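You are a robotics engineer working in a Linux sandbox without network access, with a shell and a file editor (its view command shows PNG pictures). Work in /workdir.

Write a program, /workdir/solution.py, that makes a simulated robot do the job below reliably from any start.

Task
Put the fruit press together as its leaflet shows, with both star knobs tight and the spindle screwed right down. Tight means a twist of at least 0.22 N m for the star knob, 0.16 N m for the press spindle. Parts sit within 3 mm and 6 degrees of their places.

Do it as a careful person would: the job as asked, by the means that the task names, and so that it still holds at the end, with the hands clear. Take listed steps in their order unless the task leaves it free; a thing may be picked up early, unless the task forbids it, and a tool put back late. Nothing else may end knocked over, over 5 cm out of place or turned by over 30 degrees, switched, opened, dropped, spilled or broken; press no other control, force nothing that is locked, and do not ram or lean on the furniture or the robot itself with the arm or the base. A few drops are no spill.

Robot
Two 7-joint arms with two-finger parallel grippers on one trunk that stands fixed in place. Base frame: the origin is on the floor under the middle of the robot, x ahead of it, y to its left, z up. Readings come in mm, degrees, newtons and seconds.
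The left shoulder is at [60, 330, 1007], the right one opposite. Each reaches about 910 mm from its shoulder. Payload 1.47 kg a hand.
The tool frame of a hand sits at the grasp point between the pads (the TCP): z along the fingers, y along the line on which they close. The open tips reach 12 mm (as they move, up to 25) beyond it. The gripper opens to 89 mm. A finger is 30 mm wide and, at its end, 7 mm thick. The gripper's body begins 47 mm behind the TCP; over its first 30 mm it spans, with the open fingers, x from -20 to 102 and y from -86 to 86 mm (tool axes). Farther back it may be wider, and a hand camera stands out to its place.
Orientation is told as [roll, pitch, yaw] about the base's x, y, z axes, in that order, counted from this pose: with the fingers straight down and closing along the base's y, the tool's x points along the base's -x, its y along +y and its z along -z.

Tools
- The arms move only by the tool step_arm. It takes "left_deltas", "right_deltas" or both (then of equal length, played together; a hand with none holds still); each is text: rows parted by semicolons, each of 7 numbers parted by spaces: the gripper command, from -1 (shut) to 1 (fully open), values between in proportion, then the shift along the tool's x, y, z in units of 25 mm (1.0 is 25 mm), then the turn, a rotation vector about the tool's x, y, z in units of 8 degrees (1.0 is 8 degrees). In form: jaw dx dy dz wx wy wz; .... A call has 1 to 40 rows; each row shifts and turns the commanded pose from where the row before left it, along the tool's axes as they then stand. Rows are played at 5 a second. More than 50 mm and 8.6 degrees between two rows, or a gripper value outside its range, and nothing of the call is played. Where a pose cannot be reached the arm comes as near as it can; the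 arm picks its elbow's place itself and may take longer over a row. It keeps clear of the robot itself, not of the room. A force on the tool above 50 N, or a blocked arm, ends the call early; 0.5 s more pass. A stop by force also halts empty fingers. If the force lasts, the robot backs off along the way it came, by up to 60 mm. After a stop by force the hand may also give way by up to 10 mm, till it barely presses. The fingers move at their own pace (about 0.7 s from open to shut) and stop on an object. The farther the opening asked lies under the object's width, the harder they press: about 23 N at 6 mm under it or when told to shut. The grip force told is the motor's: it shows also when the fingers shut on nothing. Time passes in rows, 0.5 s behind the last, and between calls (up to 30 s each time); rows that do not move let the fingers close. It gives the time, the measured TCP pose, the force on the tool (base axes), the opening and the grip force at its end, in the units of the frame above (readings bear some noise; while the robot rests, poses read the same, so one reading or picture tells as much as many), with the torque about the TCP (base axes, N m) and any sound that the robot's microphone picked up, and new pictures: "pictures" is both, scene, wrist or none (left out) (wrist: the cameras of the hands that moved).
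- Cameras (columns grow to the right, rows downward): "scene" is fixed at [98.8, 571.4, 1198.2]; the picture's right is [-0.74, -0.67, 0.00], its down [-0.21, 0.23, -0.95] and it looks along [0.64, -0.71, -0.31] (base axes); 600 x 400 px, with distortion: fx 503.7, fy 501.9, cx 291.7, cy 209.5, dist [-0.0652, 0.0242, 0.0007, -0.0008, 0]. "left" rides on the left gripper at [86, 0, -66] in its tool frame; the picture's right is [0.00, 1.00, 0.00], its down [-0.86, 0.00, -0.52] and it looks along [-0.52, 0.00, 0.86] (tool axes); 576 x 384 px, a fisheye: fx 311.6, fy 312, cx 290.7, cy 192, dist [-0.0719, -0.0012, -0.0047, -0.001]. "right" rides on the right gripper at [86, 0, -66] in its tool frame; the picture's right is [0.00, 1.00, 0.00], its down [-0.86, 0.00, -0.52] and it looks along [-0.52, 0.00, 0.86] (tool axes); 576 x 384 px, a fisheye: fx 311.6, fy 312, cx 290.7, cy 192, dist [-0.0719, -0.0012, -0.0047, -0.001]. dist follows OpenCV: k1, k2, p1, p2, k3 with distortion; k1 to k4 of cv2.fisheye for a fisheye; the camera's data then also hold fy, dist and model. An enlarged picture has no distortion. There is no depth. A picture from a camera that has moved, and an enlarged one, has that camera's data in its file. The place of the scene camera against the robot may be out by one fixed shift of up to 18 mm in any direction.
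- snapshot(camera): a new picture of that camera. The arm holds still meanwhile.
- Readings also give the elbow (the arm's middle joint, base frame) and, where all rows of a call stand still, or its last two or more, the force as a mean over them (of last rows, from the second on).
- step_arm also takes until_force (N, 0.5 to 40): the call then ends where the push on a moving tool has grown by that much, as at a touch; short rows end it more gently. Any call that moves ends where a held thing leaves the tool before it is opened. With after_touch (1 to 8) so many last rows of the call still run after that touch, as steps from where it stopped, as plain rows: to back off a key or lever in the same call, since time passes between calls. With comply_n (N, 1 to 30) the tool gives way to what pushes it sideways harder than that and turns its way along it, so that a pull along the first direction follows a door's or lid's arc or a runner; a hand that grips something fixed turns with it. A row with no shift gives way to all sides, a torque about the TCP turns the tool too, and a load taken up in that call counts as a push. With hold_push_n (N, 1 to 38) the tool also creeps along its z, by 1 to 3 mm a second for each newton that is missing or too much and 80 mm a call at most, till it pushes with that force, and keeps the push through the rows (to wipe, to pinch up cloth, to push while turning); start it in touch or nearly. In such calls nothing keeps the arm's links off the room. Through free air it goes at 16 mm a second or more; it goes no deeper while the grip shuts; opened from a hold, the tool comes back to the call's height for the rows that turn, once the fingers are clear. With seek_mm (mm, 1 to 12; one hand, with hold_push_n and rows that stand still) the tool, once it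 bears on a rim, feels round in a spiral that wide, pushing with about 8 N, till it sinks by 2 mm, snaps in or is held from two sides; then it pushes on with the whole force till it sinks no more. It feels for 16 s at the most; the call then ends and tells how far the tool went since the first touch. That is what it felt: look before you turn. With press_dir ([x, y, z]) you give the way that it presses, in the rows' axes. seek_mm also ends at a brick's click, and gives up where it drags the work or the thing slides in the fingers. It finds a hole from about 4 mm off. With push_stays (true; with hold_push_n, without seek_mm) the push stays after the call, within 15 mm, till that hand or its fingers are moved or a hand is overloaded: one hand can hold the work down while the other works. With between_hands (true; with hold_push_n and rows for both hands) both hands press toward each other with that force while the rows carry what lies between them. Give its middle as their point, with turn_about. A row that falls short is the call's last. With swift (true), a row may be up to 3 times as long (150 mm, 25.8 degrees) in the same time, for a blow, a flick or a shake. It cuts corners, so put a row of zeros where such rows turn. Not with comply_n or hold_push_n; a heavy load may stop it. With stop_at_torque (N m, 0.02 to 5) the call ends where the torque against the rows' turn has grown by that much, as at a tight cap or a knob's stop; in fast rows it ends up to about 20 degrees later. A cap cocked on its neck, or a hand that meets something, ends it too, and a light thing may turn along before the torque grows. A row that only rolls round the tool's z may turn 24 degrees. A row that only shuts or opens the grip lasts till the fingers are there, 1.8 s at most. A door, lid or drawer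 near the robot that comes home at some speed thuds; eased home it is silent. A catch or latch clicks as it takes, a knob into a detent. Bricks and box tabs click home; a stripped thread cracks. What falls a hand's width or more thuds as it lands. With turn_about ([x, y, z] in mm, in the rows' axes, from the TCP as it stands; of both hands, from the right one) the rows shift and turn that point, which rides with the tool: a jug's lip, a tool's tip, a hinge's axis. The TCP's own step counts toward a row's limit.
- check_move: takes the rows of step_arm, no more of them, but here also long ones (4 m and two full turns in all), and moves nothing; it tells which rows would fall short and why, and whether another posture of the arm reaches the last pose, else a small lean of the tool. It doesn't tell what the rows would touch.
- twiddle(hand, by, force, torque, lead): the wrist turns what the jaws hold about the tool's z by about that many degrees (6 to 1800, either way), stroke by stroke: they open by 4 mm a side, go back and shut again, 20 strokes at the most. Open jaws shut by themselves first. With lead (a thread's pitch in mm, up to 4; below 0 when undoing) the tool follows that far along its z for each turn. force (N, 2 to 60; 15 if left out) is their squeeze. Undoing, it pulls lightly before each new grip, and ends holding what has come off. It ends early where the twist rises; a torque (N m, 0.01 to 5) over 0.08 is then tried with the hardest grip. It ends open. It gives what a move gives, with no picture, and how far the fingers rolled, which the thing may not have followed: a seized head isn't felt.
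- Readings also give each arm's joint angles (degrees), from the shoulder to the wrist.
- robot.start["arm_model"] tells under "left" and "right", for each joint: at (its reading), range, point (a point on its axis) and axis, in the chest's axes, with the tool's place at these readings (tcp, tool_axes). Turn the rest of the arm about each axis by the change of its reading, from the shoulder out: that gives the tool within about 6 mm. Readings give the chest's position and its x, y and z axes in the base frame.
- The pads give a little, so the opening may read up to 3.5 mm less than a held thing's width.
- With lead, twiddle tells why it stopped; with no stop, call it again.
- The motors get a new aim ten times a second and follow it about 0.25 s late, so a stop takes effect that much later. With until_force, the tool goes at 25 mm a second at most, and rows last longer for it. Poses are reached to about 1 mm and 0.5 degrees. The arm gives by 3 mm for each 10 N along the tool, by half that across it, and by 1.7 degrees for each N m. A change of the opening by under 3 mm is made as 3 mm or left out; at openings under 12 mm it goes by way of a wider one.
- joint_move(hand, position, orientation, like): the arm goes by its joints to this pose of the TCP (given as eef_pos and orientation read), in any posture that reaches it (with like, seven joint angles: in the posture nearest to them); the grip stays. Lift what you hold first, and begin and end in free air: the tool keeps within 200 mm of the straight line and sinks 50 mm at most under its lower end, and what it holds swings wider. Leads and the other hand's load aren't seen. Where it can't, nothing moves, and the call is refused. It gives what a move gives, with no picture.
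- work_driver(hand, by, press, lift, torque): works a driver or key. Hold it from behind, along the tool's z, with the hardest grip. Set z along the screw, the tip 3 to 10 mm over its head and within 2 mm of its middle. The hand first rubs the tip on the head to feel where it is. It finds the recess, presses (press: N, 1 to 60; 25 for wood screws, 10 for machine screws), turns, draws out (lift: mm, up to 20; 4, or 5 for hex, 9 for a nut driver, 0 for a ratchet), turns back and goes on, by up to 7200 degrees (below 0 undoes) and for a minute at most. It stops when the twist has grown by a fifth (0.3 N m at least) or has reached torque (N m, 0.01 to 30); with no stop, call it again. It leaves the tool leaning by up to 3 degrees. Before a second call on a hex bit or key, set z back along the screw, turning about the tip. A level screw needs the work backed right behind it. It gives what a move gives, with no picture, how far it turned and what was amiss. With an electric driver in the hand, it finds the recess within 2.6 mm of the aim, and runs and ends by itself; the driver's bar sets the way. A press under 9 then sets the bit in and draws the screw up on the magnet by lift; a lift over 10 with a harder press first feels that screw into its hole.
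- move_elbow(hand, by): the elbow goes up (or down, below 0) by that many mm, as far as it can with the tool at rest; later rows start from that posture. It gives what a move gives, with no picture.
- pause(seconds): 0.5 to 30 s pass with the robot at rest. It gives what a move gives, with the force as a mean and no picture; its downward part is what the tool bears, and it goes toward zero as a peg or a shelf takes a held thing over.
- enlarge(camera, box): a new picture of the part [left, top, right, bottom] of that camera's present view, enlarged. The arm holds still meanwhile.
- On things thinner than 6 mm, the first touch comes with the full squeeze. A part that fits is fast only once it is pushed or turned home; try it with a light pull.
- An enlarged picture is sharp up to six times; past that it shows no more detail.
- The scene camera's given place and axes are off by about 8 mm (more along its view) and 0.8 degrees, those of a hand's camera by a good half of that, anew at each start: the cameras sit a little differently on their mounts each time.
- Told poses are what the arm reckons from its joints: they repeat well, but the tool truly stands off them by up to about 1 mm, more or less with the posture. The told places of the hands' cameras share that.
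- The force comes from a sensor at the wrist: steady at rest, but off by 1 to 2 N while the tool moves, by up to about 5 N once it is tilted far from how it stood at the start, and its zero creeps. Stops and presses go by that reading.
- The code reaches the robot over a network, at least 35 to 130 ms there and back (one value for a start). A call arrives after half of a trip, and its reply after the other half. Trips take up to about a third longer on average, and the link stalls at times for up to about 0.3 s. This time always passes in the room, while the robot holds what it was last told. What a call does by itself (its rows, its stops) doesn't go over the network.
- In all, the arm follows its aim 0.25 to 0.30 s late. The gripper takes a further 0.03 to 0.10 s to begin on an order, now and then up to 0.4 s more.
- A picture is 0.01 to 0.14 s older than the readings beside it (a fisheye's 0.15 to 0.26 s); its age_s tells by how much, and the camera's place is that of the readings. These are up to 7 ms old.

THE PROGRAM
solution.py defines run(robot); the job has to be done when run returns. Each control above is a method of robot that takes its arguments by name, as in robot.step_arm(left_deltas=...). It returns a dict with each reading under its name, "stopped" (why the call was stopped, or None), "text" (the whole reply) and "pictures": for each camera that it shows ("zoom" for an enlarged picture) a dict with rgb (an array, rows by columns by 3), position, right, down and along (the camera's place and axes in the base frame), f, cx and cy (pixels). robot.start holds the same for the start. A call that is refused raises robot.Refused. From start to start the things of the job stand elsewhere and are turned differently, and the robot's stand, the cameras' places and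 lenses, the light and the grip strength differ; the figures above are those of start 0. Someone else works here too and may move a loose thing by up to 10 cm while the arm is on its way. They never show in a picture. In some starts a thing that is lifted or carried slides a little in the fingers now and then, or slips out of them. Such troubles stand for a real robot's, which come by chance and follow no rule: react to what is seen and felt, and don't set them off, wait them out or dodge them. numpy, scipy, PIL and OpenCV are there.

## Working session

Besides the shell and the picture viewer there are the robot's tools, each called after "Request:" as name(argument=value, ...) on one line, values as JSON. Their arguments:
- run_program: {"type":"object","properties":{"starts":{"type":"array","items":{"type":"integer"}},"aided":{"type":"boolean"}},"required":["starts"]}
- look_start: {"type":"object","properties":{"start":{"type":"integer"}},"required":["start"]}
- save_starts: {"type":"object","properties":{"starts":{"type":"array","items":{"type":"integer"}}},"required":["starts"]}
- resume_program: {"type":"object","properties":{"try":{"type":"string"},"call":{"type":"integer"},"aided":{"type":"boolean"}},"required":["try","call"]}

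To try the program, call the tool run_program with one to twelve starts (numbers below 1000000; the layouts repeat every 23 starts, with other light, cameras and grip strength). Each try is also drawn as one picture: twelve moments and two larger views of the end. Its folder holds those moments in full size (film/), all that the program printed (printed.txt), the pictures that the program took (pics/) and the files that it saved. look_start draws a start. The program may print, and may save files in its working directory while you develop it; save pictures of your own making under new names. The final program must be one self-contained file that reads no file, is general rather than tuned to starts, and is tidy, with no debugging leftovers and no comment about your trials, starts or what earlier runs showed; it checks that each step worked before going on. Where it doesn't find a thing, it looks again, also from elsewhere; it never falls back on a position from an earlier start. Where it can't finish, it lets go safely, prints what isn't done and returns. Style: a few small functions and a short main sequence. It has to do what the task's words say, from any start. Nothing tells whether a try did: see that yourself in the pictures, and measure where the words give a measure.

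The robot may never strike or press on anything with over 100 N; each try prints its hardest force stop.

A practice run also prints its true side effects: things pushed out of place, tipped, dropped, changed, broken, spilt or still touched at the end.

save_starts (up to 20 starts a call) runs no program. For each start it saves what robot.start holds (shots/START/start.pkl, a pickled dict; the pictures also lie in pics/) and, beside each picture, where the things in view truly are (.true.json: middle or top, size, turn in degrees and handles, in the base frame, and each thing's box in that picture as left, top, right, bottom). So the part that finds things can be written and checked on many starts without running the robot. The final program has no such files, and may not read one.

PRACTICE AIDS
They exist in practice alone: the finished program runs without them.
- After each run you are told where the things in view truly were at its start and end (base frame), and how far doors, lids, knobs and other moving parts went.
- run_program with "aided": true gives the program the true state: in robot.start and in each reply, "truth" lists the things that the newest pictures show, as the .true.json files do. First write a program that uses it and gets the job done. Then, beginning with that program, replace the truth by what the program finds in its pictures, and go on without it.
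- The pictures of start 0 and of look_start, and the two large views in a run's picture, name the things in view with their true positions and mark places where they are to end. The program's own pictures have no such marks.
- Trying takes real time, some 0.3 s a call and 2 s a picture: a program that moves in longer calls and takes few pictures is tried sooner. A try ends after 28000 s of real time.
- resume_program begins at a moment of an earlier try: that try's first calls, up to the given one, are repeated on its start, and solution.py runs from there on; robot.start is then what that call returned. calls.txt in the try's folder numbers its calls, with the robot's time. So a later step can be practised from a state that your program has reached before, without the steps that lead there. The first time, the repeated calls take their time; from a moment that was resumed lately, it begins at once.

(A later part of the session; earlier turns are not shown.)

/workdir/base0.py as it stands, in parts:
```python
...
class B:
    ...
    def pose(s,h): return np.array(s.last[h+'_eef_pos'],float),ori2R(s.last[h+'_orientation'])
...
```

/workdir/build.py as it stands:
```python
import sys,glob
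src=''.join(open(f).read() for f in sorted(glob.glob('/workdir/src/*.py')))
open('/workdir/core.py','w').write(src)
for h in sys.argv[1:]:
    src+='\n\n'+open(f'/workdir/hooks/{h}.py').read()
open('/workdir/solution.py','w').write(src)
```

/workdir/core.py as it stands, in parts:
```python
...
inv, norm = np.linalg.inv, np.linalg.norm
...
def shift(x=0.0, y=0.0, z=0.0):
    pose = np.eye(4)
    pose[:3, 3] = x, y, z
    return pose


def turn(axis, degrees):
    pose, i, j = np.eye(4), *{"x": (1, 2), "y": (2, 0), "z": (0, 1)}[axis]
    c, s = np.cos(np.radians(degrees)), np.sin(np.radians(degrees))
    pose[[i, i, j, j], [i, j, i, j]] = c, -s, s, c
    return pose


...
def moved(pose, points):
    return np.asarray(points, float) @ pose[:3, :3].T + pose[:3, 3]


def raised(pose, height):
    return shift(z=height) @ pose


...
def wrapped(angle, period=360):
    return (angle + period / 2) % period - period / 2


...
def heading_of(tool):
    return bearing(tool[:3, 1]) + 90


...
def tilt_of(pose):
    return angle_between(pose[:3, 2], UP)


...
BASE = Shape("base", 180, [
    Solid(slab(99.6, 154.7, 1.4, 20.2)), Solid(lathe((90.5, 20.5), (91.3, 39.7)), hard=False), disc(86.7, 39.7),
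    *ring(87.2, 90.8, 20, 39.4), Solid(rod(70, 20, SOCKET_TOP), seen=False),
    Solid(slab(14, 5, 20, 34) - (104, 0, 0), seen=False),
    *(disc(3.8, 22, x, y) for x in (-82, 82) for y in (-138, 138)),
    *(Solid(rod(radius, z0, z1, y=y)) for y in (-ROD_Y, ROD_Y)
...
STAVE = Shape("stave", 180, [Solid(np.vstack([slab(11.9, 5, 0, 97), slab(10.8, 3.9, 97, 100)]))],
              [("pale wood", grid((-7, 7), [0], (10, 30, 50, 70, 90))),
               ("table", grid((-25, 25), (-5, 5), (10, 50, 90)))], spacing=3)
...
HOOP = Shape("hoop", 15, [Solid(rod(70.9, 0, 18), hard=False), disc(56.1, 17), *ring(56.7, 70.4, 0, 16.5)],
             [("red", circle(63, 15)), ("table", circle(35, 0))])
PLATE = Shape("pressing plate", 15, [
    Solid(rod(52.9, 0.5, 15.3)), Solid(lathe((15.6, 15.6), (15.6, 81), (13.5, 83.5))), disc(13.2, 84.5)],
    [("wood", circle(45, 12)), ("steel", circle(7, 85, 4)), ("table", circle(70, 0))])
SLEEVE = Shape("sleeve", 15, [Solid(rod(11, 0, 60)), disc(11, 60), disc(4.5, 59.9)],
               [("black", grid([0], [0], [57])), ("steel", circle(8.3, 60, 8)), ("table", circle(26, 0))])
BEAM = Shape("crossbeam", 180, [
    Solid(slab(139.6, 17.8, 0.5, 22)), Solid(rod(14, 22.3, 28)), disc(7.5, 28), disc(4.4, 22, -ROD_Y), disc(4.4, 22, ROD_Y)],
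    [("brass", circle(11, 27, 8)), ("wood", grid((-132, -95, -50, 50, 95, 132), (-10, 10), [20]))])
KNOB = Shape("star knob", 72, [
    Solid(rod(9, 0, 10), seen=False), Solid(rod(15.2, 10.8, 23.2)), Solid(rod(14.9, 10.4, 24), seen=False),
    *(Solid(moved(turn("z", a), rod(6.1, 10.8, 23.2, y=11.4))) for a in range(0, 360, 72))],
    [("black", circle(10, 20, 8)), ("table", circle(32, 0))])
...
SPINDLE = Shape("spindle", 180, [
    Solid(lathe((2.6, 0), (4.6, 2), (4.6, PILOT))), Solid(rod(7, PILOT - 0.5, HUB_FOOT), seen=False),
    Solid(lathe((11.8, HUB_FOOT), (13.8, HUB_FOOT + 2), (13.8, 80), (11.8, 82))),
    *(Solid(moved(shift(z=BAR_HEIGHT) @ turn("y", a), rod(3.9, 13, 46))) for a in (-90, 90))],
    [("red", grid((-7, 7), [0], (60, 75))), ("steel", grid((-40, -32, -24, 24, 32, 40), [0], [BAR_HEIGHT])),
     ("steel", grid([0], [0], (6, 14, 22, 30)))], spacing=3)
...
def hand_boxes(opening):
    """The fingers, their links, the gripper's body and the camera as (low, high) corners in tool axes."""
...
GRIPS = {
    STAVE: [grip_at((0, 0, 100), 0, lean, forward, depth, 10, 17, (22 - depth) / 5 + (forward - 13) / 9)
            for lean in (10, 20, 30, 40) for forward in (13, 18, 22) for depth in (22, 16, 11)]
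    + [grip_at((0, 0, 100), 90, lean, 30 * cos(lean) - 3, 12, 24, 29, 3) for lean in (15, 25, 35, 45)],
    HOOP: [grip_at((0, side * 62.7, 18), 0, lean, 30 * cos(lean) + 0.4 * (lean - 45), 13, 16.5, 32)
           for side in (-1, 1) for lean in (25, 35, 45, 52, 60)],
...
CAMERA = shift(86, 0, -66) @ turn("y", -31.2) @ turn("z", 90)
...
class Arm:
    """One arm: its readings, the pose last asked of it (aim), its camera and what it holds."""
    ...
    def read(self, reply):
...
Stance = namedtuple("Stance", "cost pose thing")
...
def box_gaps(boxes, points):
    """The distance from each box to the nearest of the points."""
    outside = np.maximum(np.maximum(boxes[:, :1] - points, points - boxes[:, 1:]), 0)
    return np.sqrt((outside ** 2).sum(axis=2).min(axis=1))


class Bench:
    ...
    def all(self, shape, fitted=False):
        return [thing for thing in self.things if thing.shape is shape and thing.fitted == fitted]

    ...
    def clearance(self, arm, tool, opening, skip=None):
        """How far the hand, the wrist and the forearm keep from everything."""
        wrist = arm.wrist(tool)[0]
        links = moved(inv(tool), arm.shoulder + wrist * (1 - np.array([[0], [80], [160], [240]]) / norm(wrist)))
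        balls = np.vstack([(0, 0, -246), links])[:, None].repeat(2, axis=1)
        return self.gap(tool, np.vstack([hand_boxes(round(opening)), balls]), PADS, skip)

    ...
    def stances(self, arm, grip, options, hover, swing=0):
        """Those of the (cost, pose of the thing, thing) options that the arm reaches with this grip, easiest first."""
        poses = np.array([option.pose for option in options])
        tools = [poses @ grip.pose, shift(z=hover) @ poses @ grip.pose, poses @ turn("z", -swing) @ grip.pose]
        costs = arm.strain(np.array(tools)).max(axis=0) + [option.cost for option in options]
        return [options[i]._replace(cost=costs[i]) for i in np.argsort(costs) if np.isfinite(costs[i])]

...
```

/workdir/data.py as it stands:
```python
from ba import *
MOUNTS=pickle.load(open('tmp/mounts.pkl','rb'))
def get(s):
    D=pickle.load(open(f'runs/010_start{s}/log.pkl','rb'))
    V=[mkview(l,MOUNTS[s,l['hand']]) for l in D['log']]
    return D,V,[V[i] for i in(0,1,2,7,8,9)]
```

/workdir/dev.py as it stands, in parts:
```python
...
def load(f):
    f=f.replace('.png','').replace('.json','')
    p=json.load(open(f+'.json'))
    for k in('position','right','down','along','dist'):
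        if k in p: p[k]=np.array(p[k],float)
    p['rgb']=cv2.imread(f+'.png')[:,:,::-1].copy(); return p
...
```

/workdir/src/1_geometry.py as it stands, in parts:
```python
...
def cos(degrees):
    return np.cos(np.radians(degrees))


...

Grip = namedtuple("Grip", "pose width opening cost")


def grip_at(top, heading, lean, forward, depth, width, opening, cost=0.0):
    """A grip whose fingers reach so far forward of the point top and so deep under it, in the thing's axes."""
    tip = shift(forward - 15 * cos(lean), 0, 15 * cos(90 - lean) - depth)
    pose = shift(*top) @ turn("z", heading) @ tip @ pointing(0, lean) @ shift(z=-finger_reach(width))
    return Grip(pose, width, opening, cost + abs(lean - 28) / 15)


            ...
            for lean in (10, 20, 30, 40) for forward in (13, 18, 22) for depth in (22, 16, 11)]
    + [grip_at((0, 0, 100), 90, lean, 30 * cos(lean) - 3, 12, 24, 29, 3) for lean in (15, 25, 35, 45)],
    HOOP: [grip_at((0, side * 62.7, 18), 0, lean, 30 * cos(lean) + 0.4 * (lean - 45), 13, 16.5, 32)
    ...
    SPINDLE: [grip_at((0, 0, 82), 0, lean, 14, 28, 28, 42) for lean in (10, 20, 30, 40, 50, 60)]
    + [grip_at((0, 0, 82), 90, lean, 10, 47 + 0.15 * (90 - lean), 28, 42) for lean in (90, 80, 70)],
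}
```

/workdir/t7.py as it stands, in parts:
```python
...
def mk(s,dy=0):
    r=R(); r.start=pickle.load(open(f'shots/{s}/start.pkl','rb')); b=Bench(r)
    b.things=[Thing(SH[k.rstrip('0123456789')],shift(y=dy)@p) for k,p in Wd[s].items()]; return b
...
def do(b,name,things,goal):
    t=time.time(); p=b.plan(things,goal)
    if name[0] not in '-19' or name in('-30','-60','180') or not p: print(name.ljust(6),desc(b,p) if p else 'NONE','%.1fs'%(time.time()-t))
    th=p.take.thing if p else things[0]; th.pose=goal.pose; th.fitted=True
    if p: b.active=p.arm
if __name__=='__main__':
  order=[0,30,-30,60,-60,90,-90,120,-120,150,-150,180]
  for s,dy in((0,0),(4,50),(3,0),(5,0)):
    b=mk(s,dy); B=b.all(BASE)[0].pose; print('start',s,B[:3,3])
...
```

View /workdir/tmp/ov.png

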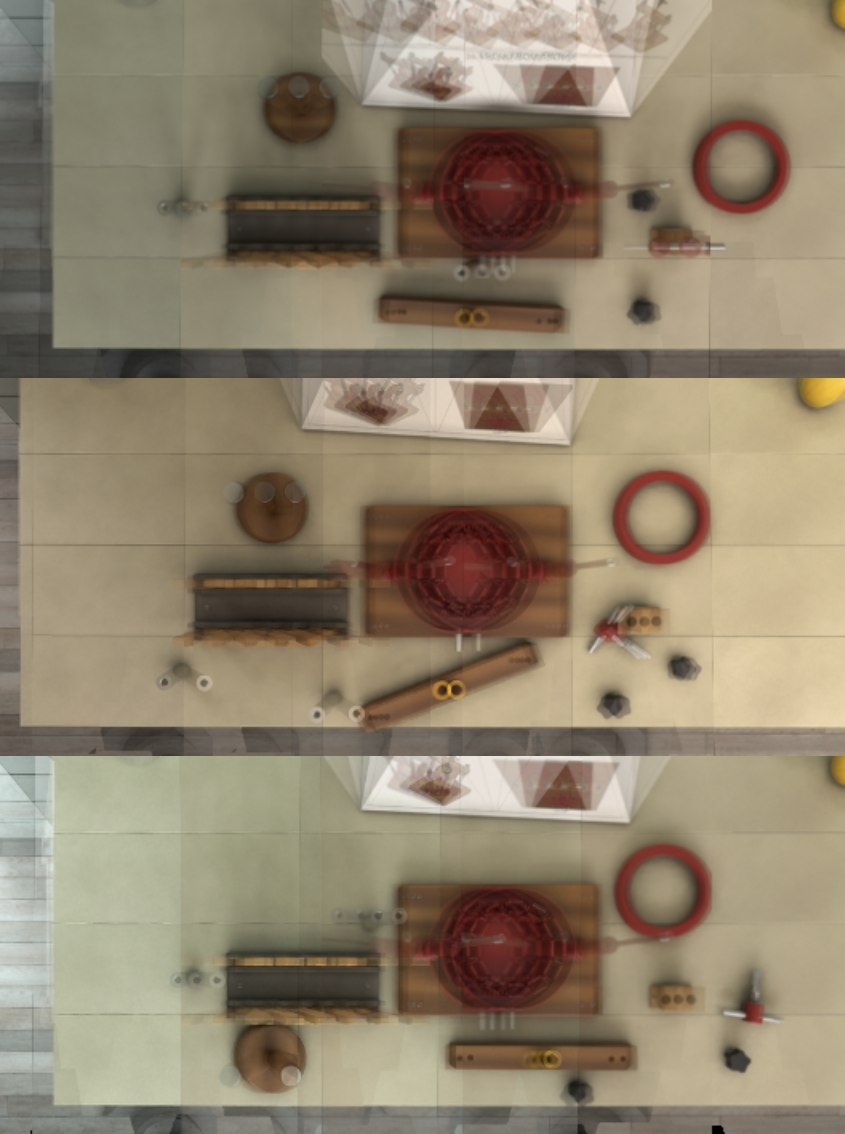

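```bash
cd /workdir && cat > t8.py <<'E'
from t7 import *
b=mk(0); B=b.all(BASE)[0].pose
S=lambda a:B@turn('z',a)@shift(60,0,27)@turn('z',90)
st=b.all(STAVE)
for i,a in enumerate((0,60,-60)): st[i].pose=S(a); st[i].fitted=True
arm=b.arms[0]
for g in GRIPS[STAVE][-4:]:
    for s in b.stances(arm,g,[Stance(0,raised(S(30),14)@sp,None) for sp in STAVE.spins],112):
        t=s.pose@g.pose; print('put',round(180-tilt_of(t)),round(wrapped(heading_of(t))),round(s.cost,1),round(b.clearance(arm,t,29),1),round(b.clearance(arm,t,24),1))
        for th in b.things:
            d=box_gaps(hand_boxes(29),moved(inv(t)@th.pose,th.shape.points))
            if d.min()<10: print('    ',th.shape.name,d.argmin(),d.min().round(1))
D=pickle.load(open('runs/004_start2/log.pkl','rb'))
l=D['log'] if isinstance(D,dict) else D
for x in l[:6]:
    p=x['pic']; a=FA(); a.side=x['hand']; a.load=None; Arm.read(a,x['read']); print(np.round(p['f']),np.round(p['cx']),np.round(p['cy']),p['rgb'].shape,np.round((a.pose@CAMERA)[:3,2],3),np.round(p['along'],3),p.keys())
E
python t8.py
```

```text
put 25 30 0.1 1.8 1.9
     stave 0 1.8
     stave 5 1.8
put 35 30 0.6 1.6 1.7
     stave 0 1.6
     stave 5 1.6
put 45 30 1.1 1.4 1.6
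     stave 0 1.5
     stave 5 1.4
528.0 287.0 270.0 (576, 576, 3) [-0. -0. -1.] [-0. -0. -1.] dict_keys(['position', 'right', 'down', 'along', 'f', 'cx', 'cy', 'age_s', 'rgb'])
452.0 291.0 333.0 (576, 576, 3) [-0.1  -0.   -0.99] [-0.1  -0.   -0.99] dict_keys(['position', 'right', 'down', 'along', 'f', 'cx', 'cy', 'age_s', 'rgb'])
484.0 319.0 258.0 (576, 576, 3) [ 0.37  0.14 -0.92] [ 0.37  0.14 -0.92] dict_keys(['position', 'right', 'down', 'along', 'f', 'cx', 'cy', 'age_s', 'rgb'])
559.0 293.0 284.0 (576, 576, 3) [ 0.08  0.23 -0.97] [ 0.08  0.23 -0.97] dict_keys(['position', 'right', 'down', 'along', 'f', 'cx', 'cy', 'age_s', 'rgb'])
475.0 368.0 358.0 (576, 576, 3) [ 0.12 -0.1  -0.99] [ 0.12 -0.1  -0.99] dict_keys(['position', 'right', 'down', 'along', 'f', 'cx', 'cy', 'age_s', 'rgb'])
186.0 176.0 176.0 (576, 576, 3) [ 0.03 -0.19 -0.98] [ 0.03 -0.19 -0.98] dict_keys(['position', 'right', 'down', 'along', 'f', 'cx', 'cy', 'age_s', 'rgb'])
```

```bash
cd /workdir && python - <<'E'
import re
p='src/1_geometry.py'; s=open(p).read()
s=s.replace('''Grip = namedtuple("Grip", "pose width opening cost")


def grip_at(top, heading, lean, forward, depth, width, opening, cost=0.0):''','''# The open hand comes to a grip, and leaves it, along the fingers for the length lead, and else straight down.
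Grip = namedtuple("Grip", "pose width opening cost lead")


def grip_at(top, heading, lean, forward, depth, width, opening, cost=0.0, lead=0):''')
s=s.replace("return Grip(pose, width, opening, cost + abs(lean - 28) / 15)","return Grip(pose, width, opening, cost + abs(lean - 28) / 15, lead)")
s=s.replace("30 * cos(lean) - 3, 12, 24, 29, 3)","30 * cos(lean) - 3, 11.3, 24, 29, 3)")
s=s.replace("[grip_at((0, 0, 82), 90, lean, 10, 47 + 0.15 * (90 - lean), 28, 42) for lean in (90, 80, 70)]","[grip_at((0, 0, 82), 90, lean, 7, 47.5, 28, 40, lead=22) for lean in (55, 62, 70, 80)]")
open(p,'w').write(s)
p='t7.py'; s=open(p).read()
s=s.replace("order=[0,30,-30,60,-60,90,-90,120,-120,150,-150,180]","order=[0,60,-60,30,-30,90,-90,120,-120,150,-150,180]")
s=s.replace("if name[0] not in '-19' or name in('-30','-60','180') or not p:","if name in('30','-30','-60','60','spind') or not p:")
s=s.replace("((0,0),(4,50),(3,0),(5,0))","((0,0),(4,50),(3,0),(5,0),(6,0),(4,0))")
open(p,'w').write(s)
E
python build.py; time python t7.py; cat runs/010_start0/calls.txt | head -12; ls runs/010_start0/pics | head; cat runs/010_start0/printed.txt | tail -30; tail -15 runs/009_start2/printed.txt
```

```text
start 0 [ 725.9 -200.4  740. ]
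60     r w10 lean20 corner( -10   0  84) take( 634   86 h  90 c1.0 gap7.9) put(h -30 c2.5 gap3.1 z767) total 5.8 1.0s
-60    r w10 lean10 corner( -17   0  78) take( 634   10 h  90 c0.8 gap12.6) put(h  30 c1.4 gap8.9 z767) total 3.4 0.8s
30     r w24 lean25 corner(  -0  -3  89) take( 634   48 h  -0 c0.5 gap15.0) put(h  30 c5.2 gap2.5 z781) total 8.8 0.4s
-30    r w10 lean30 corner( -13   0  89) take( 634  124 h  90 c0.8 gap14.6) put(h  60 c4.3 gap3.8 z776) total 7.4 1.0s
spind  r w28 lean30 corner( -12   0  54) take( 653 -471 h -78 c1.0 gap15.0) put(h  -0 c1.0 gap15.0 z892) total 2.1 0.2s
start 4 [724.81  -0.7  740.  ]
60     l w10 lean20 corner(  -6   0  84) take( 706  210 h -90 c1.2 gap13.7) put(h -30 c2.0 gap5.7 z767) total 6.9 1.0s
-60    l w24 lean35 corner(  -0  -3  89) take( 706  248 h  -0 c3.7 gap1.9) put(h -60 c1.8 gap15.0 z767) total 9.0 0.2s
30     l w10 lean30 corner( -13   0  89) take( 634  400 h -90 c1.6 gap14.6) put(h -60 c5.7 gap3.8 z776) total 9.6 0.6s
-30    l w24 lean35 corner(  -0  -3  89) take( 706  400 h  -0 c3.8 gap1.9) put(h -30 c6.0 gap2.3 z781) total 13.3 0.2s
spind  l w28 lean60 corner(  -1   0  54) take( 651 -270 h -90 c4.1 gap3.4) put(h  -0 c0.7 gap15.0 z892) total 7.9 0.2s
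start 3 [ 725.71 -150.14  740.  ]
60     r w24 lean35 corner(  -0  -3  89) take( 706   60 h  -0 c2.3 gap1.9) put(h  60 c0.6 gap15.0 z767) total 6.4 0.5s
-60    r w10 lean20 corner( -10   0  84) take( 634   98 h  90 c1.0 gap7.9) put(h  30 c1.3 gap3.2 z767) total 4.6 0.5s
30     r w24 lean25 corner(  -0  -3  89) take( 634  136 h  -0 c2.2 gap2.1) put(h  30 c5.6 gap2.5 z781) total 10.9 0.3s
-30    r w10 lean30 corner( -13   0  89) take( 634  174 h  90 c1.6 gap14.6) put(h  60 c4.3 gap3.8 z776) total 8.2 0.6s
-90    NONE 1.9s
spind  NONE 0.1s
start 5 [ 724.95 -200.25  740.  ]
60     r w10 lean20 corner( -10   0  84) take( 634   86 h  90 c1.0 gap7.9) put(h -30 c2.4 gap3.1 z767) total 5.7 0.8s
-60    r w10 lean10 corner( -17   0  78) take( 634   10 h  90 c0.8 gap12.6) put(h  30 c1.3 gap8.9 z767) total 3.3 0.6s
30     r w24 lean25 corner(  -0  -3  89) take( 634   48 h  -0 c0.5 gap15.0) put(h  30 c5.2 gap2.5 z781) total 8.8 0.2s
-30    r w10 lean30 corner( -13   0  89) take( 634  124 h  90 c0.8 gap14.6) put(h  60 c4.2 gap3.8 z776) total 7.3 0.5s
spind  NONE 0.1s
start 6 [ 725.42 -100.62  740.  ]
60     r w24 lean35 corner(  -0  -3  89) take( 634  110 h  -0 c2.4 gap1.9) put(h  60 c0.6 gap15.0 z767) total 6.4 0.4s
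-60    r w10 lean20 corner( -10   0  84) take( 634  148 h  90 c2.7 gap7.9) put(h  30 c1.3 gap3.2 z767) total 6.3 0.4s
30     r w24 lean35 corner(  -0  -3  89) take( 634  186 h  -0 c2.5 gap1.9) put(h  30 c5.9 gap2.3 z781) total 11.8 0.2s
-30    r w24 lean45 corner(  -0  -3  89) take( 706  148 h  -0 c1.7 gap3.1) put(h -30 c5.8 gap2.1 z781) total 11.6 0.2s
spind  NONE 0.1s
start 4 [724.81 -50.7  740.  ]
60     r w24 lean45 corner(  -0  -3  89) take( 634  198 h  -0 c1.8 gap3.1) put(h  60 c0.6 gap15.0 z767) total 6.5 0.6s
-60    l w24 lean45 corner(  -0  -3  89) take( 706  312 h  -0 c4.4 gap3.1) put(h -60 c1.0 gap15.0 z767) total 10.5 0.3s
30     r w24 lean45 corner(  -0  -3  89) take( 706  160 h  -0 c2.0 gap3.1) put(h  30 c6.9 gap2.1 z781) total 14.1 0.3s
-30    r w24 lean45 corner(  -0  -3  89) take( 634  236 h  -0 c2.9 gap3.1) put(h -30 c5.9 gap2.1 z781) total 12.9 0.4s
spind  NONE 0.0s
1 3.0 s joint_move
2 4.6 s step_arm
3 4.7 s enlarge
4 6.9 s step_arm
5 7.0 s enlarge
6 9.0 s step_arm
7 9.1 s enlarge
8 10.9 s step_arm
9 11.0 s enlarge
10 11.1 s check_move
11 13.6 s step_arm
12 13.7 s enlarge
000_left.json
000_left.png
000_right.json
000_right.png
000_scene.json
000_scene.png
003_zoom.json
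003_zoom.png
006_zoom.json
006_zoom.png
right_elbow: [30.2, -552.0, 1203.9]
right joints allow a turn about the tool's z of: [360.0, -40.0]
chest position: [-0.1, 0.1, 1007.0]
chest axes: [[1.0, -0.0002, 0.0], [0.0002, 1.0, -0.0001], [0.0, 0.0001, 1.0]]
left 0 12 180 [ 614. -112. 1009.]
left 60 40 80 [ 594. -177. 1000.]
{'stopped': None, 'text': 'left hand would fall short: row 2 (row 2: the arm is stretched; short by 270.0 mm and 0.0 degrees; no clear posture reaches the last pose from here)', 'left hand would fall short': 'row 2 (row 2: the arm is stretched; short by 270.0 mm and 0.0 degrees; no clear posture reaches the last pose from here)', 'truth': [{'name': 'basket stave', 'centre': [634.0, 200.0, 796.0], 'size': [24.0, 10.0, 100.0], 'yaw': -90.0, 'tilt': 0, 'foot_top_z': [746.0, 846.0]}, {'name': 'basket stave', 'centre': [634.0, 162.0, 796.0], 'size': [24.0, 10.0, 100.0], 'yaw': -90.0, 'tilt': 0, 'foot_top_z': [746.0, 846.0]}, {'name': 'basket stave', 'centre': [634.0, 124.0, 796.0], 'size': [24.0, 10.0, 100.0], 'yaw': -90.0, 'tilt': 0, 'foot_top_z': [746.0, 846.0]}, {'name': 'basket stave', 'centre': [634.0, 86.0, 796.0], 'size': [24.0, 10.0, 100.0], 'yaw': -90.0, 'tilt': 0, 'foot_top_z': [746.0, 846.0]}, {'name': 'basket stave', 'centre': [634.0, 48.0, 796.0], 'size': [24.0, 10.0, 100.0], 'yaw': -90.0, 'tilt': 0, 'foot_top_z': [746.0, 846.0]}, {'name': 'basket stave', 'centre': [634.0, 10.0, 796.0], 'size': [24.0, 10.0, 100.0], 'yaw': -90.0, 'tilt': 0, 'foot_top_z': [746.0, 846.0]}, {'name': 'basket stave', 'centre': [706.0, 200.0, 796.0], 'size': [24.0, 10.0, 100.0], 'yaw': -90.0, 'tilt': 0, 'foot_top_z': [746.0, 846.0]}, {'name': 'basket stave', 'centre': [706.0, 162.0, 796.0], 'size': [24.0, 10.0, 100.0], 'yaw': -90.0, 'tilt': 0, 'foot_top_z': [746.0, 846.0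]}, {'name': 'basket stave', 'centre': [706.0, 124.0, 796.0], 'size': [24.0, 10.0, 100.0], 'yaw': -90.0, 'tilt': 0, 'foot_top_z': [746.0, 846.0]}, {'name': 'basket stave', 'centre': [706.0, 86.0, 796.0], 'size': [24.0, 10.0, 100.0], 'yaw': -90.0, 'tilt': 0, 'foot_top_z': [746.0, 846.0]}, {'name': 'basket stave', 'centre': [706.0, 48.0, 796.0], 'size': [24.0, 10.0, 100.0], 'yaw': -90.0, 'tilt': 0, 'foot_top_z': [746.0, 846.0]}, {'name': 'basket stave', 'centre': [706.0, 10.0, 796.0], 'size': [24.0, 10.0, 100.0], 'yaw': -90.0, 'tilt': 0, 'foot_top_z': [746.0, 846.0]}, {'name': 'basket hoop', 'centre': [765.0, -576.0, 749.0], 'size': [142.0, 142.0, 18.0], 'yaw': 96.0, 'tilt': 0, 'foot_top_z': [740.0, 758.0]}, {'name': 'pressing plate', 'centre': [857.0, 110.0, 782.0], 'size': [106.0, 106.0, 85.0], 'yaw': -90.0, 'tilt': 0, 'foot_top_z': [740.0, 825.0], 'handles': [[857.0, 110.0, 808.0]]}, {'name': 'press crossbeam', 'centre': [540.0, -156.0, 754.0], 'size': [280.0, 36.0, 28.0], 'yaw': 87.0, 'tilt': 0, 'foot_top_z': [740.0, 768.0]}, {'name': 'spacer sleeve', 'centre': [614.0, -167.0, 770.0], 'size': [22.0, 21.0, 60.0], 'yaw': 116.0, 'tilt': 0, 'foot_top_z': [740.0, 800.0]}], 'pictures': {}} 0.8761398792266846
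left 0 62 0 [ 607. -106.  957.]
left -60 40 80 [ 673.  -77. 1000.]
time: 46.1
left_eef_pos: [399.6, 449.8, 1079.2]
left_orientation: [-0.2, 31.3, 179.7]
left_wrist_force: [0.1, 0.1, -0.7]
left_wrist_torque: [-0.06, -0.03, -0.03]
left_width: 0.0
left_grasp_force: 16.4
left_joint angles: [-135.4, 74.2, 138.5, 143.6, -52.0, 72.7, 21.2]
left_elbow: [-109.1, 545.2, 1125.0]
right_eef_pos: [400.8, -450.2, 1080.2]
right_orientation: [0.2, 30.9, -179.9]
right_wrist_force: [0.4, 0.4, -1.1]
right_wrist_torque: [-0.05, -0.03, -0.04]
right_width: 0.0
right_grasp_force: 18.7
right_joint angles: [-107.2, 55.3, 133.6, 122.5, 125.0, -74.5, -144.7]
right_elbow: [31.1, -551.9, 1203.0]
left joints allow a turn about the tool's z of: [210.0, -180.0]
chest position: [-0.0, 0.1, 1007.0]
chest axes: [[1.0, 0.0001, 0.0], [-0.0001, 1.0, 0.0], [0.0, 0.0, 1.0]]
real 88.8955626487732 1798222093.15422
0.525 t=274.8 p=[708.8, -212.8, 951.9] o=[0.3, 26.0, 167.2] F=[-2.0, -1.6, 1.0] T=[0.09, 0.01, 0.49] w=33.1 g=28.0 
0.555 t=275.8 p=[709.2, -211.6, 952.0] o=[0.3, 26.0, 163.6] F=[1.3, -0.8, 0.3] T=[0.06, 0.03, 0.55] w=33.1 g=27.5 
0.452 t=276.8 p=[710.0, -210.7, 951.7] o=[0.5, 26.0, 159.3] F=[-2.2, -1.8, 1.3] T=[-0.01, 0.01, 0.41] w=33.1 g=27.7 
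0.418 t=277.8 p=[710.6, -209.2, 951.8] o=[0.6, 26.2, 155.2] F=[0.6, -1.6, 0.4] T=[0.07, -0.02, 0.4] w=33.6 g=27.8 
0.297 t=278.8 p=[710.8, -208.3, 951.7] o=[0.5, 25.9, 151.0] F=[-1.2, -2.5, 1.4] T=[0.04, 0.02, 0.25] w=34.1 g=27.7 
0.350 t=279.7 p=[711.4, -207.6, 951.8] o=[0.4, 26.0, 147.2] F=[-0.1, -2.9, 0.4] T=[0.1, -0.04, 0.31] w=34.1 g=27.7 
0.324 t=280.7 p=[711.5, -205.9, 951.6] o=[0.5, 25.9, 143.3] F=[-2.8, -2.3, 1.4] T=[0.08, 0.05, 0.26] w=33.6 g=28.2 
0.323 t=281.7 p=[711.7, -204.3, 952.0] o=[0.3, 25.8, 139.0] F=[-3.8, -1.7, 0.8] T=[0.11, 0.05, 0.25] w=34.1 g=28.4 
0.291 t=282.7 p=[712.4, -203.6, 951.7] o=[0.5, 25.7, 135.0] F=[-3.6, -1.7, 0.7] T=[0.03, 0.07, 0.22] w=34.1 g=27.8 
0.408 t=283.7 p=[713.3, -203.0, 951.4] o=[0.3, 25.8, 131.1] F=[-4.6, -2.7, 0.5] T=[0.16, -0.07, 0.31] w=33.6 g=27.8 
0.432 t=284.7 p=[714.4, -202.1, 951.3] o=[0.4, 25.8, 127.1] F=[-3.1, -2.3, 0.1] T=[0.2, 0.12, 0.36] w=33.6 g=27.4 
0.431 t=285.6 p=[715.5, -201.7, 951.4] o=[0.4, 25.8, 123.4] F=[-3.1, -2.3, 0.4] T=[0.2, 0.03, 0.36] w=33.6 g=28.2 
0.419 t=286.6 p=[716.8, -201.4, 951.4] o=[0.4, 25.7, 119.3] F=[-2.4, -2.5, 0.2] T=[0.12, -0.01, 0.36] w=33.6 g=28.0 
0.485 t=287.6 p=[717.6, -201.0, 951.4] o=[0.4, 25.9, 115.6] F=[-2.0, -3.0, 0.2] T=[0.15, 0.05, 0.43] w=33.6 g=27.4 
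grip t=288.6 p=[718.4, -200.1, 951.8] o=[-0.1, 25.8, 114.3] F=[0.4, -0.1, 0.2] T=[0.01, 0.05, -0.02] w=43.7 g=0.0 
real	0m54.054s
user	0m54.010s
sys	0m0.181s
```

```bash
cd /workdir && cat > t8.py <<'E'
from t7 import *
def assembled(s,dy=0):
    b=mk(s,dy); B=b.all(BASE)[0].pose
    def put(sh,p): t=b.all(sh)[0]; t.pose=p; t.fitted=True
    for a in range(0,360,30): put(STAVE,B@turn('z',a)@shift(60,0,27)@turn('z',90))
    put(HOOP,B@shift(z=113)); put(PLATE,B@shift(z=46)); put(BEAM,B@shift(z=160)@turn('z',90))
    for y in(118,-118): put(SLEEVE,B@shift(0,y,100)); put(KNOB,B@shift(0,y,182))
    return b,B
if __name__=='__main__':
 for s in (3,5,6,4):
  b,B=assembled(s); k=b.all(SPINDLE)[0]; print('start',s,k.pose[:3,3],k.pose[:3,2])
  for arm in b.arms:
   for g in GRIPS[SPINDLE]:
    o=[]
    for st in b.stances(arm,g,[Stance(0,k.pose@sp,k) for sp in SPINDLE.spins],55):
        t=st.pose@g.pose; o.append('take l%d h%d c%.1f gap %.1f'%(180-tilt_of(t),wrapped(heading_of(t)),st.cost,b.clearance(arm,t,g.opening,k)))
    if not o: continue
    for st in b.stances(arm,g,[Stance(0,B@shift(z=152)@turn('z',a),k) for a in range(0,360,30)],52,60)[:3]:
        t=st.pose@g.pose; o.append('put h%d c%.1f gap %.1f'%(wrapped(heading_of(t)),st.cost,min(b.clearance(arm,st.pose@turn('z',-a)@g.pose,28,k) for a in(0,30,60))))
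    print(arm.side[0],round(180-tilt_of(g.pose)),g.lead,' | '.join(o))
E
python t8.py
```

```text
start 3 [ 593.34 -427.15  754.  ] [0.63 0.78 0.  ]
r 30 0 take l90 h-139 c1.9 gap -58.3 | put h59 c0.3 gap 15.0 | put h29 c0.3 gap 15.0 | put h0 c1.7 gap 15.0
r 40 0 take l90 h-135 c0.1 gap -58.3 | put h59 c0.8 gap 15.0 | put h29 c0.8 gap 15.0 | put h0 c1.2 gap 15.0
r 50 0 take l90 h-132 c0.1 gap -58.3 | put h0 c1.1 gap 15.0 | put h59 c1.1 gap 15.0 | put h29 c1.1 gap 15.0
r 60 0 take l90 h-128 c0.1 gap -58.3 | put h29 c3.9 gap 15.0 | put h89 c3.9 gap 14.9 | put h0 c3.9 gap 15.0
r 55 22 take l34 h51 c0.3 gap -10.9 | put h89 c3.5 gap 2.6 | put h29 c3.5 gap 2.6 | put h0 c3.6 gap 2.6
r 62 22 take l28 h51 c0.3 gap -4.0 | put h89 c4.2 gap -4.0 | put h29 c4.2 gap 1.5 | put h0 c4.3 gap 1.5
r 70 22 take l19 h51 c0.3 gap -1.3 | put h89 c5.1 gap -4.0 | put h29 c5.1 gap 0.5 | put h0 c5.1 gap -2.5
r 80 22 take l9 h51 c0.4 gap -0.5 | put h89 c6.3 gap -4.0 | put h29 c6.3 gap 0.0 | put h0 c6.3 gap 0.0
start 5 [ 694.63 -603.07  754.  ] [-0.99  0.16  0.  ]
r 10 0 take l89 h-123 c8.4 gap -58.3 | take l90 h-25 c10.1 gap -58.3 | put h29 c0.5 gap 15.0 | put h59 c1.7 gap 15.0 | put h0 c1.9 gap 15.0
r 20 0 take l89 h-129 c8.9 gap -58.3 | take l90 h-22 c10.4 gap -58.3 | put h29 c0.2 gap 15.0 | put h59 c0.3 gap 15.0 | put h0 c1.0 gap 15.0
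r 30 0 take l90 h-19 c3.0 gap -58.3 | take l89 h-135 c9.6 gap -58.3 | put h29 c0.3 gap 15.0 | put h59 c0.4 gap 15.0 | put h0 c0.7 gap 15.0
r 40 0 take l90 h-16 c3.1 gap -58.3 | take l89 h-141 c10.1 gap -58.3 | put h29 c0.7 gap 15.0 | put h0 c1.0 gap 15.0 | put h59 c1.0 gap 15.0
r 50 0 take l89 h-147 c10.4 gap -58.3 | put h29 c0.9 gap 15.0 | put h59 c1.2 gap 15.0 | put h0 c1.3 gap 15.0
r 60 0 take l89 h-153 c3.0 gap -58.3 | put h0 c3.8 gap 15.0 | put h59 c3.8 gap 15.0 | put h29 c4.1 gap 15.0
r 55 22 take l35 h170 c5.9 gap 7.2 | put h29 c0.7 gap 2.6 | put h89 c1.5 gap 2.6 | put h0 c3.5 gap 2.6
start 6 [ 606.75 -460.75  754.  ] [-0.02 -1.    0.  ]
r 20 0 take l89 h-31 c0.4 gap -58.3 | put h29 c0.3 gap 15.0 | put h59 c0.6 gap 15.0
r 30 0 take l89 h-37 c0.1 gap -58.3 | put h59 c0.3 gap 15.0 | put h29 c0.4 gap 15.0 | put h89 c2.9 gap 15.0
r 40 0 take l89 h-43 c0.1 gap -58.3 | put h59 c0.6 gap 15.0 | put h29 c0.9 gap 15.0 | put h89 c2.1 gap 15.0
r 50 0 take l89 h-49 c0.1 gap -58.3 | put h59 c0.9 gap 15.0 | put h29 c1.3 gap 15.0 | put h89 c1.4 gap 15.0
r 60 0 take l89 h-54 c0.1 gap -58.3 | put h29 c3.7 gap 15.0 | put h89 c3.7 gap 14.9 | put h59 c4.0 gap 15.0
r 55 22 take l34 h-91 c0.5 gap 7.2 | put h59 c0.6 gap 2.6 | put h0 c2.6 gap 2.6 | put h89 c3.3 gap 2.6
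r 62 22 take l28 h-91 c0.5 gap 7.3 | put h89 c4.1 gap -4.0 | put h29 c4.1 gap 1.5 | put h0 c4.3 gap 1.5
r 70 22 take l19 h-91 c0.6 gap 7.5 | put h89 c4.9 gap -4.0 | put h29 c4.9 gap 0.5 | put h0 c5.1 gap -2.5
r 80 22 take l9 h-91 c0.6 gap 7.7 | put h89 c6.1 gap -4.0 | put h29 c6.1 gap 0.0 | put h0 c6.3 gap 0.0
start 4 [ 650.72 -320.46  744.  ] [0. 0. 1.]
r 10 0 take l10 h89 c1.1 gap 15.0 | take l10 h-90 c1.1 gap 15.0
r 20 0 take l20 h89 c1.1 gap 15.0 | take l20 h-90 c1.2 gap 15.0 | put h59 c1.3 gap 15.0 | put h29 c1.6 gap 15.0
r 30 0 take l30 h89 c1.2 gap 15.0 | take l30 h-90 c1.2 gap 15.0 | put h59 c0.2 gap 15.0 | put h29 c0.4 gap 15.0
r 40 0 take l40 h89 c1.3 gap 15.0 | take l40 h-90 c1.3 gap 3.9 | put h59 c0.3 gap 15.0 | put h29 c1.0 gap 15.0 | put h89 c2.4 gap 15.0
r 50 0 take l50 h89 c1.3 gap 15.0 | take l50 h-90 c1.4 gap 3.9 | put h59 c0.7 gap 15.0 | put h29 c1.5 gap 15.0 | put h89 c1.5 gap 15.0
r 60 0 take l59 h89 c1.4 gap 15.0 | take l59 h-90 c1.4 gap 3.4 | put h59 c0.4 gap 15.0 | put h29 c3.5 gap 15.0 | put h89 c3.5 gap 14.9
r 55 22 take l54 h0 c6.2 gap 0.0 | put h59 c0.5 gap 2.6 | put h89 c3.1 gap 2.6 | put h29 c3.1 gap 2.6
r 62 22 take l61 h0 c6.9 gap 0.0 | put h89 c3.9 gap -4.0 | put h29 c3.9 gap 1.5 | put h59 c4.4 gap 1.5
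r 70 22 take l70 h0 c7.6 gap 0.0 | put h89 c4.7 gap -4.0 | put h29 c4.7 gap 0.5 | put h59 c5.2 gap -2.5
```

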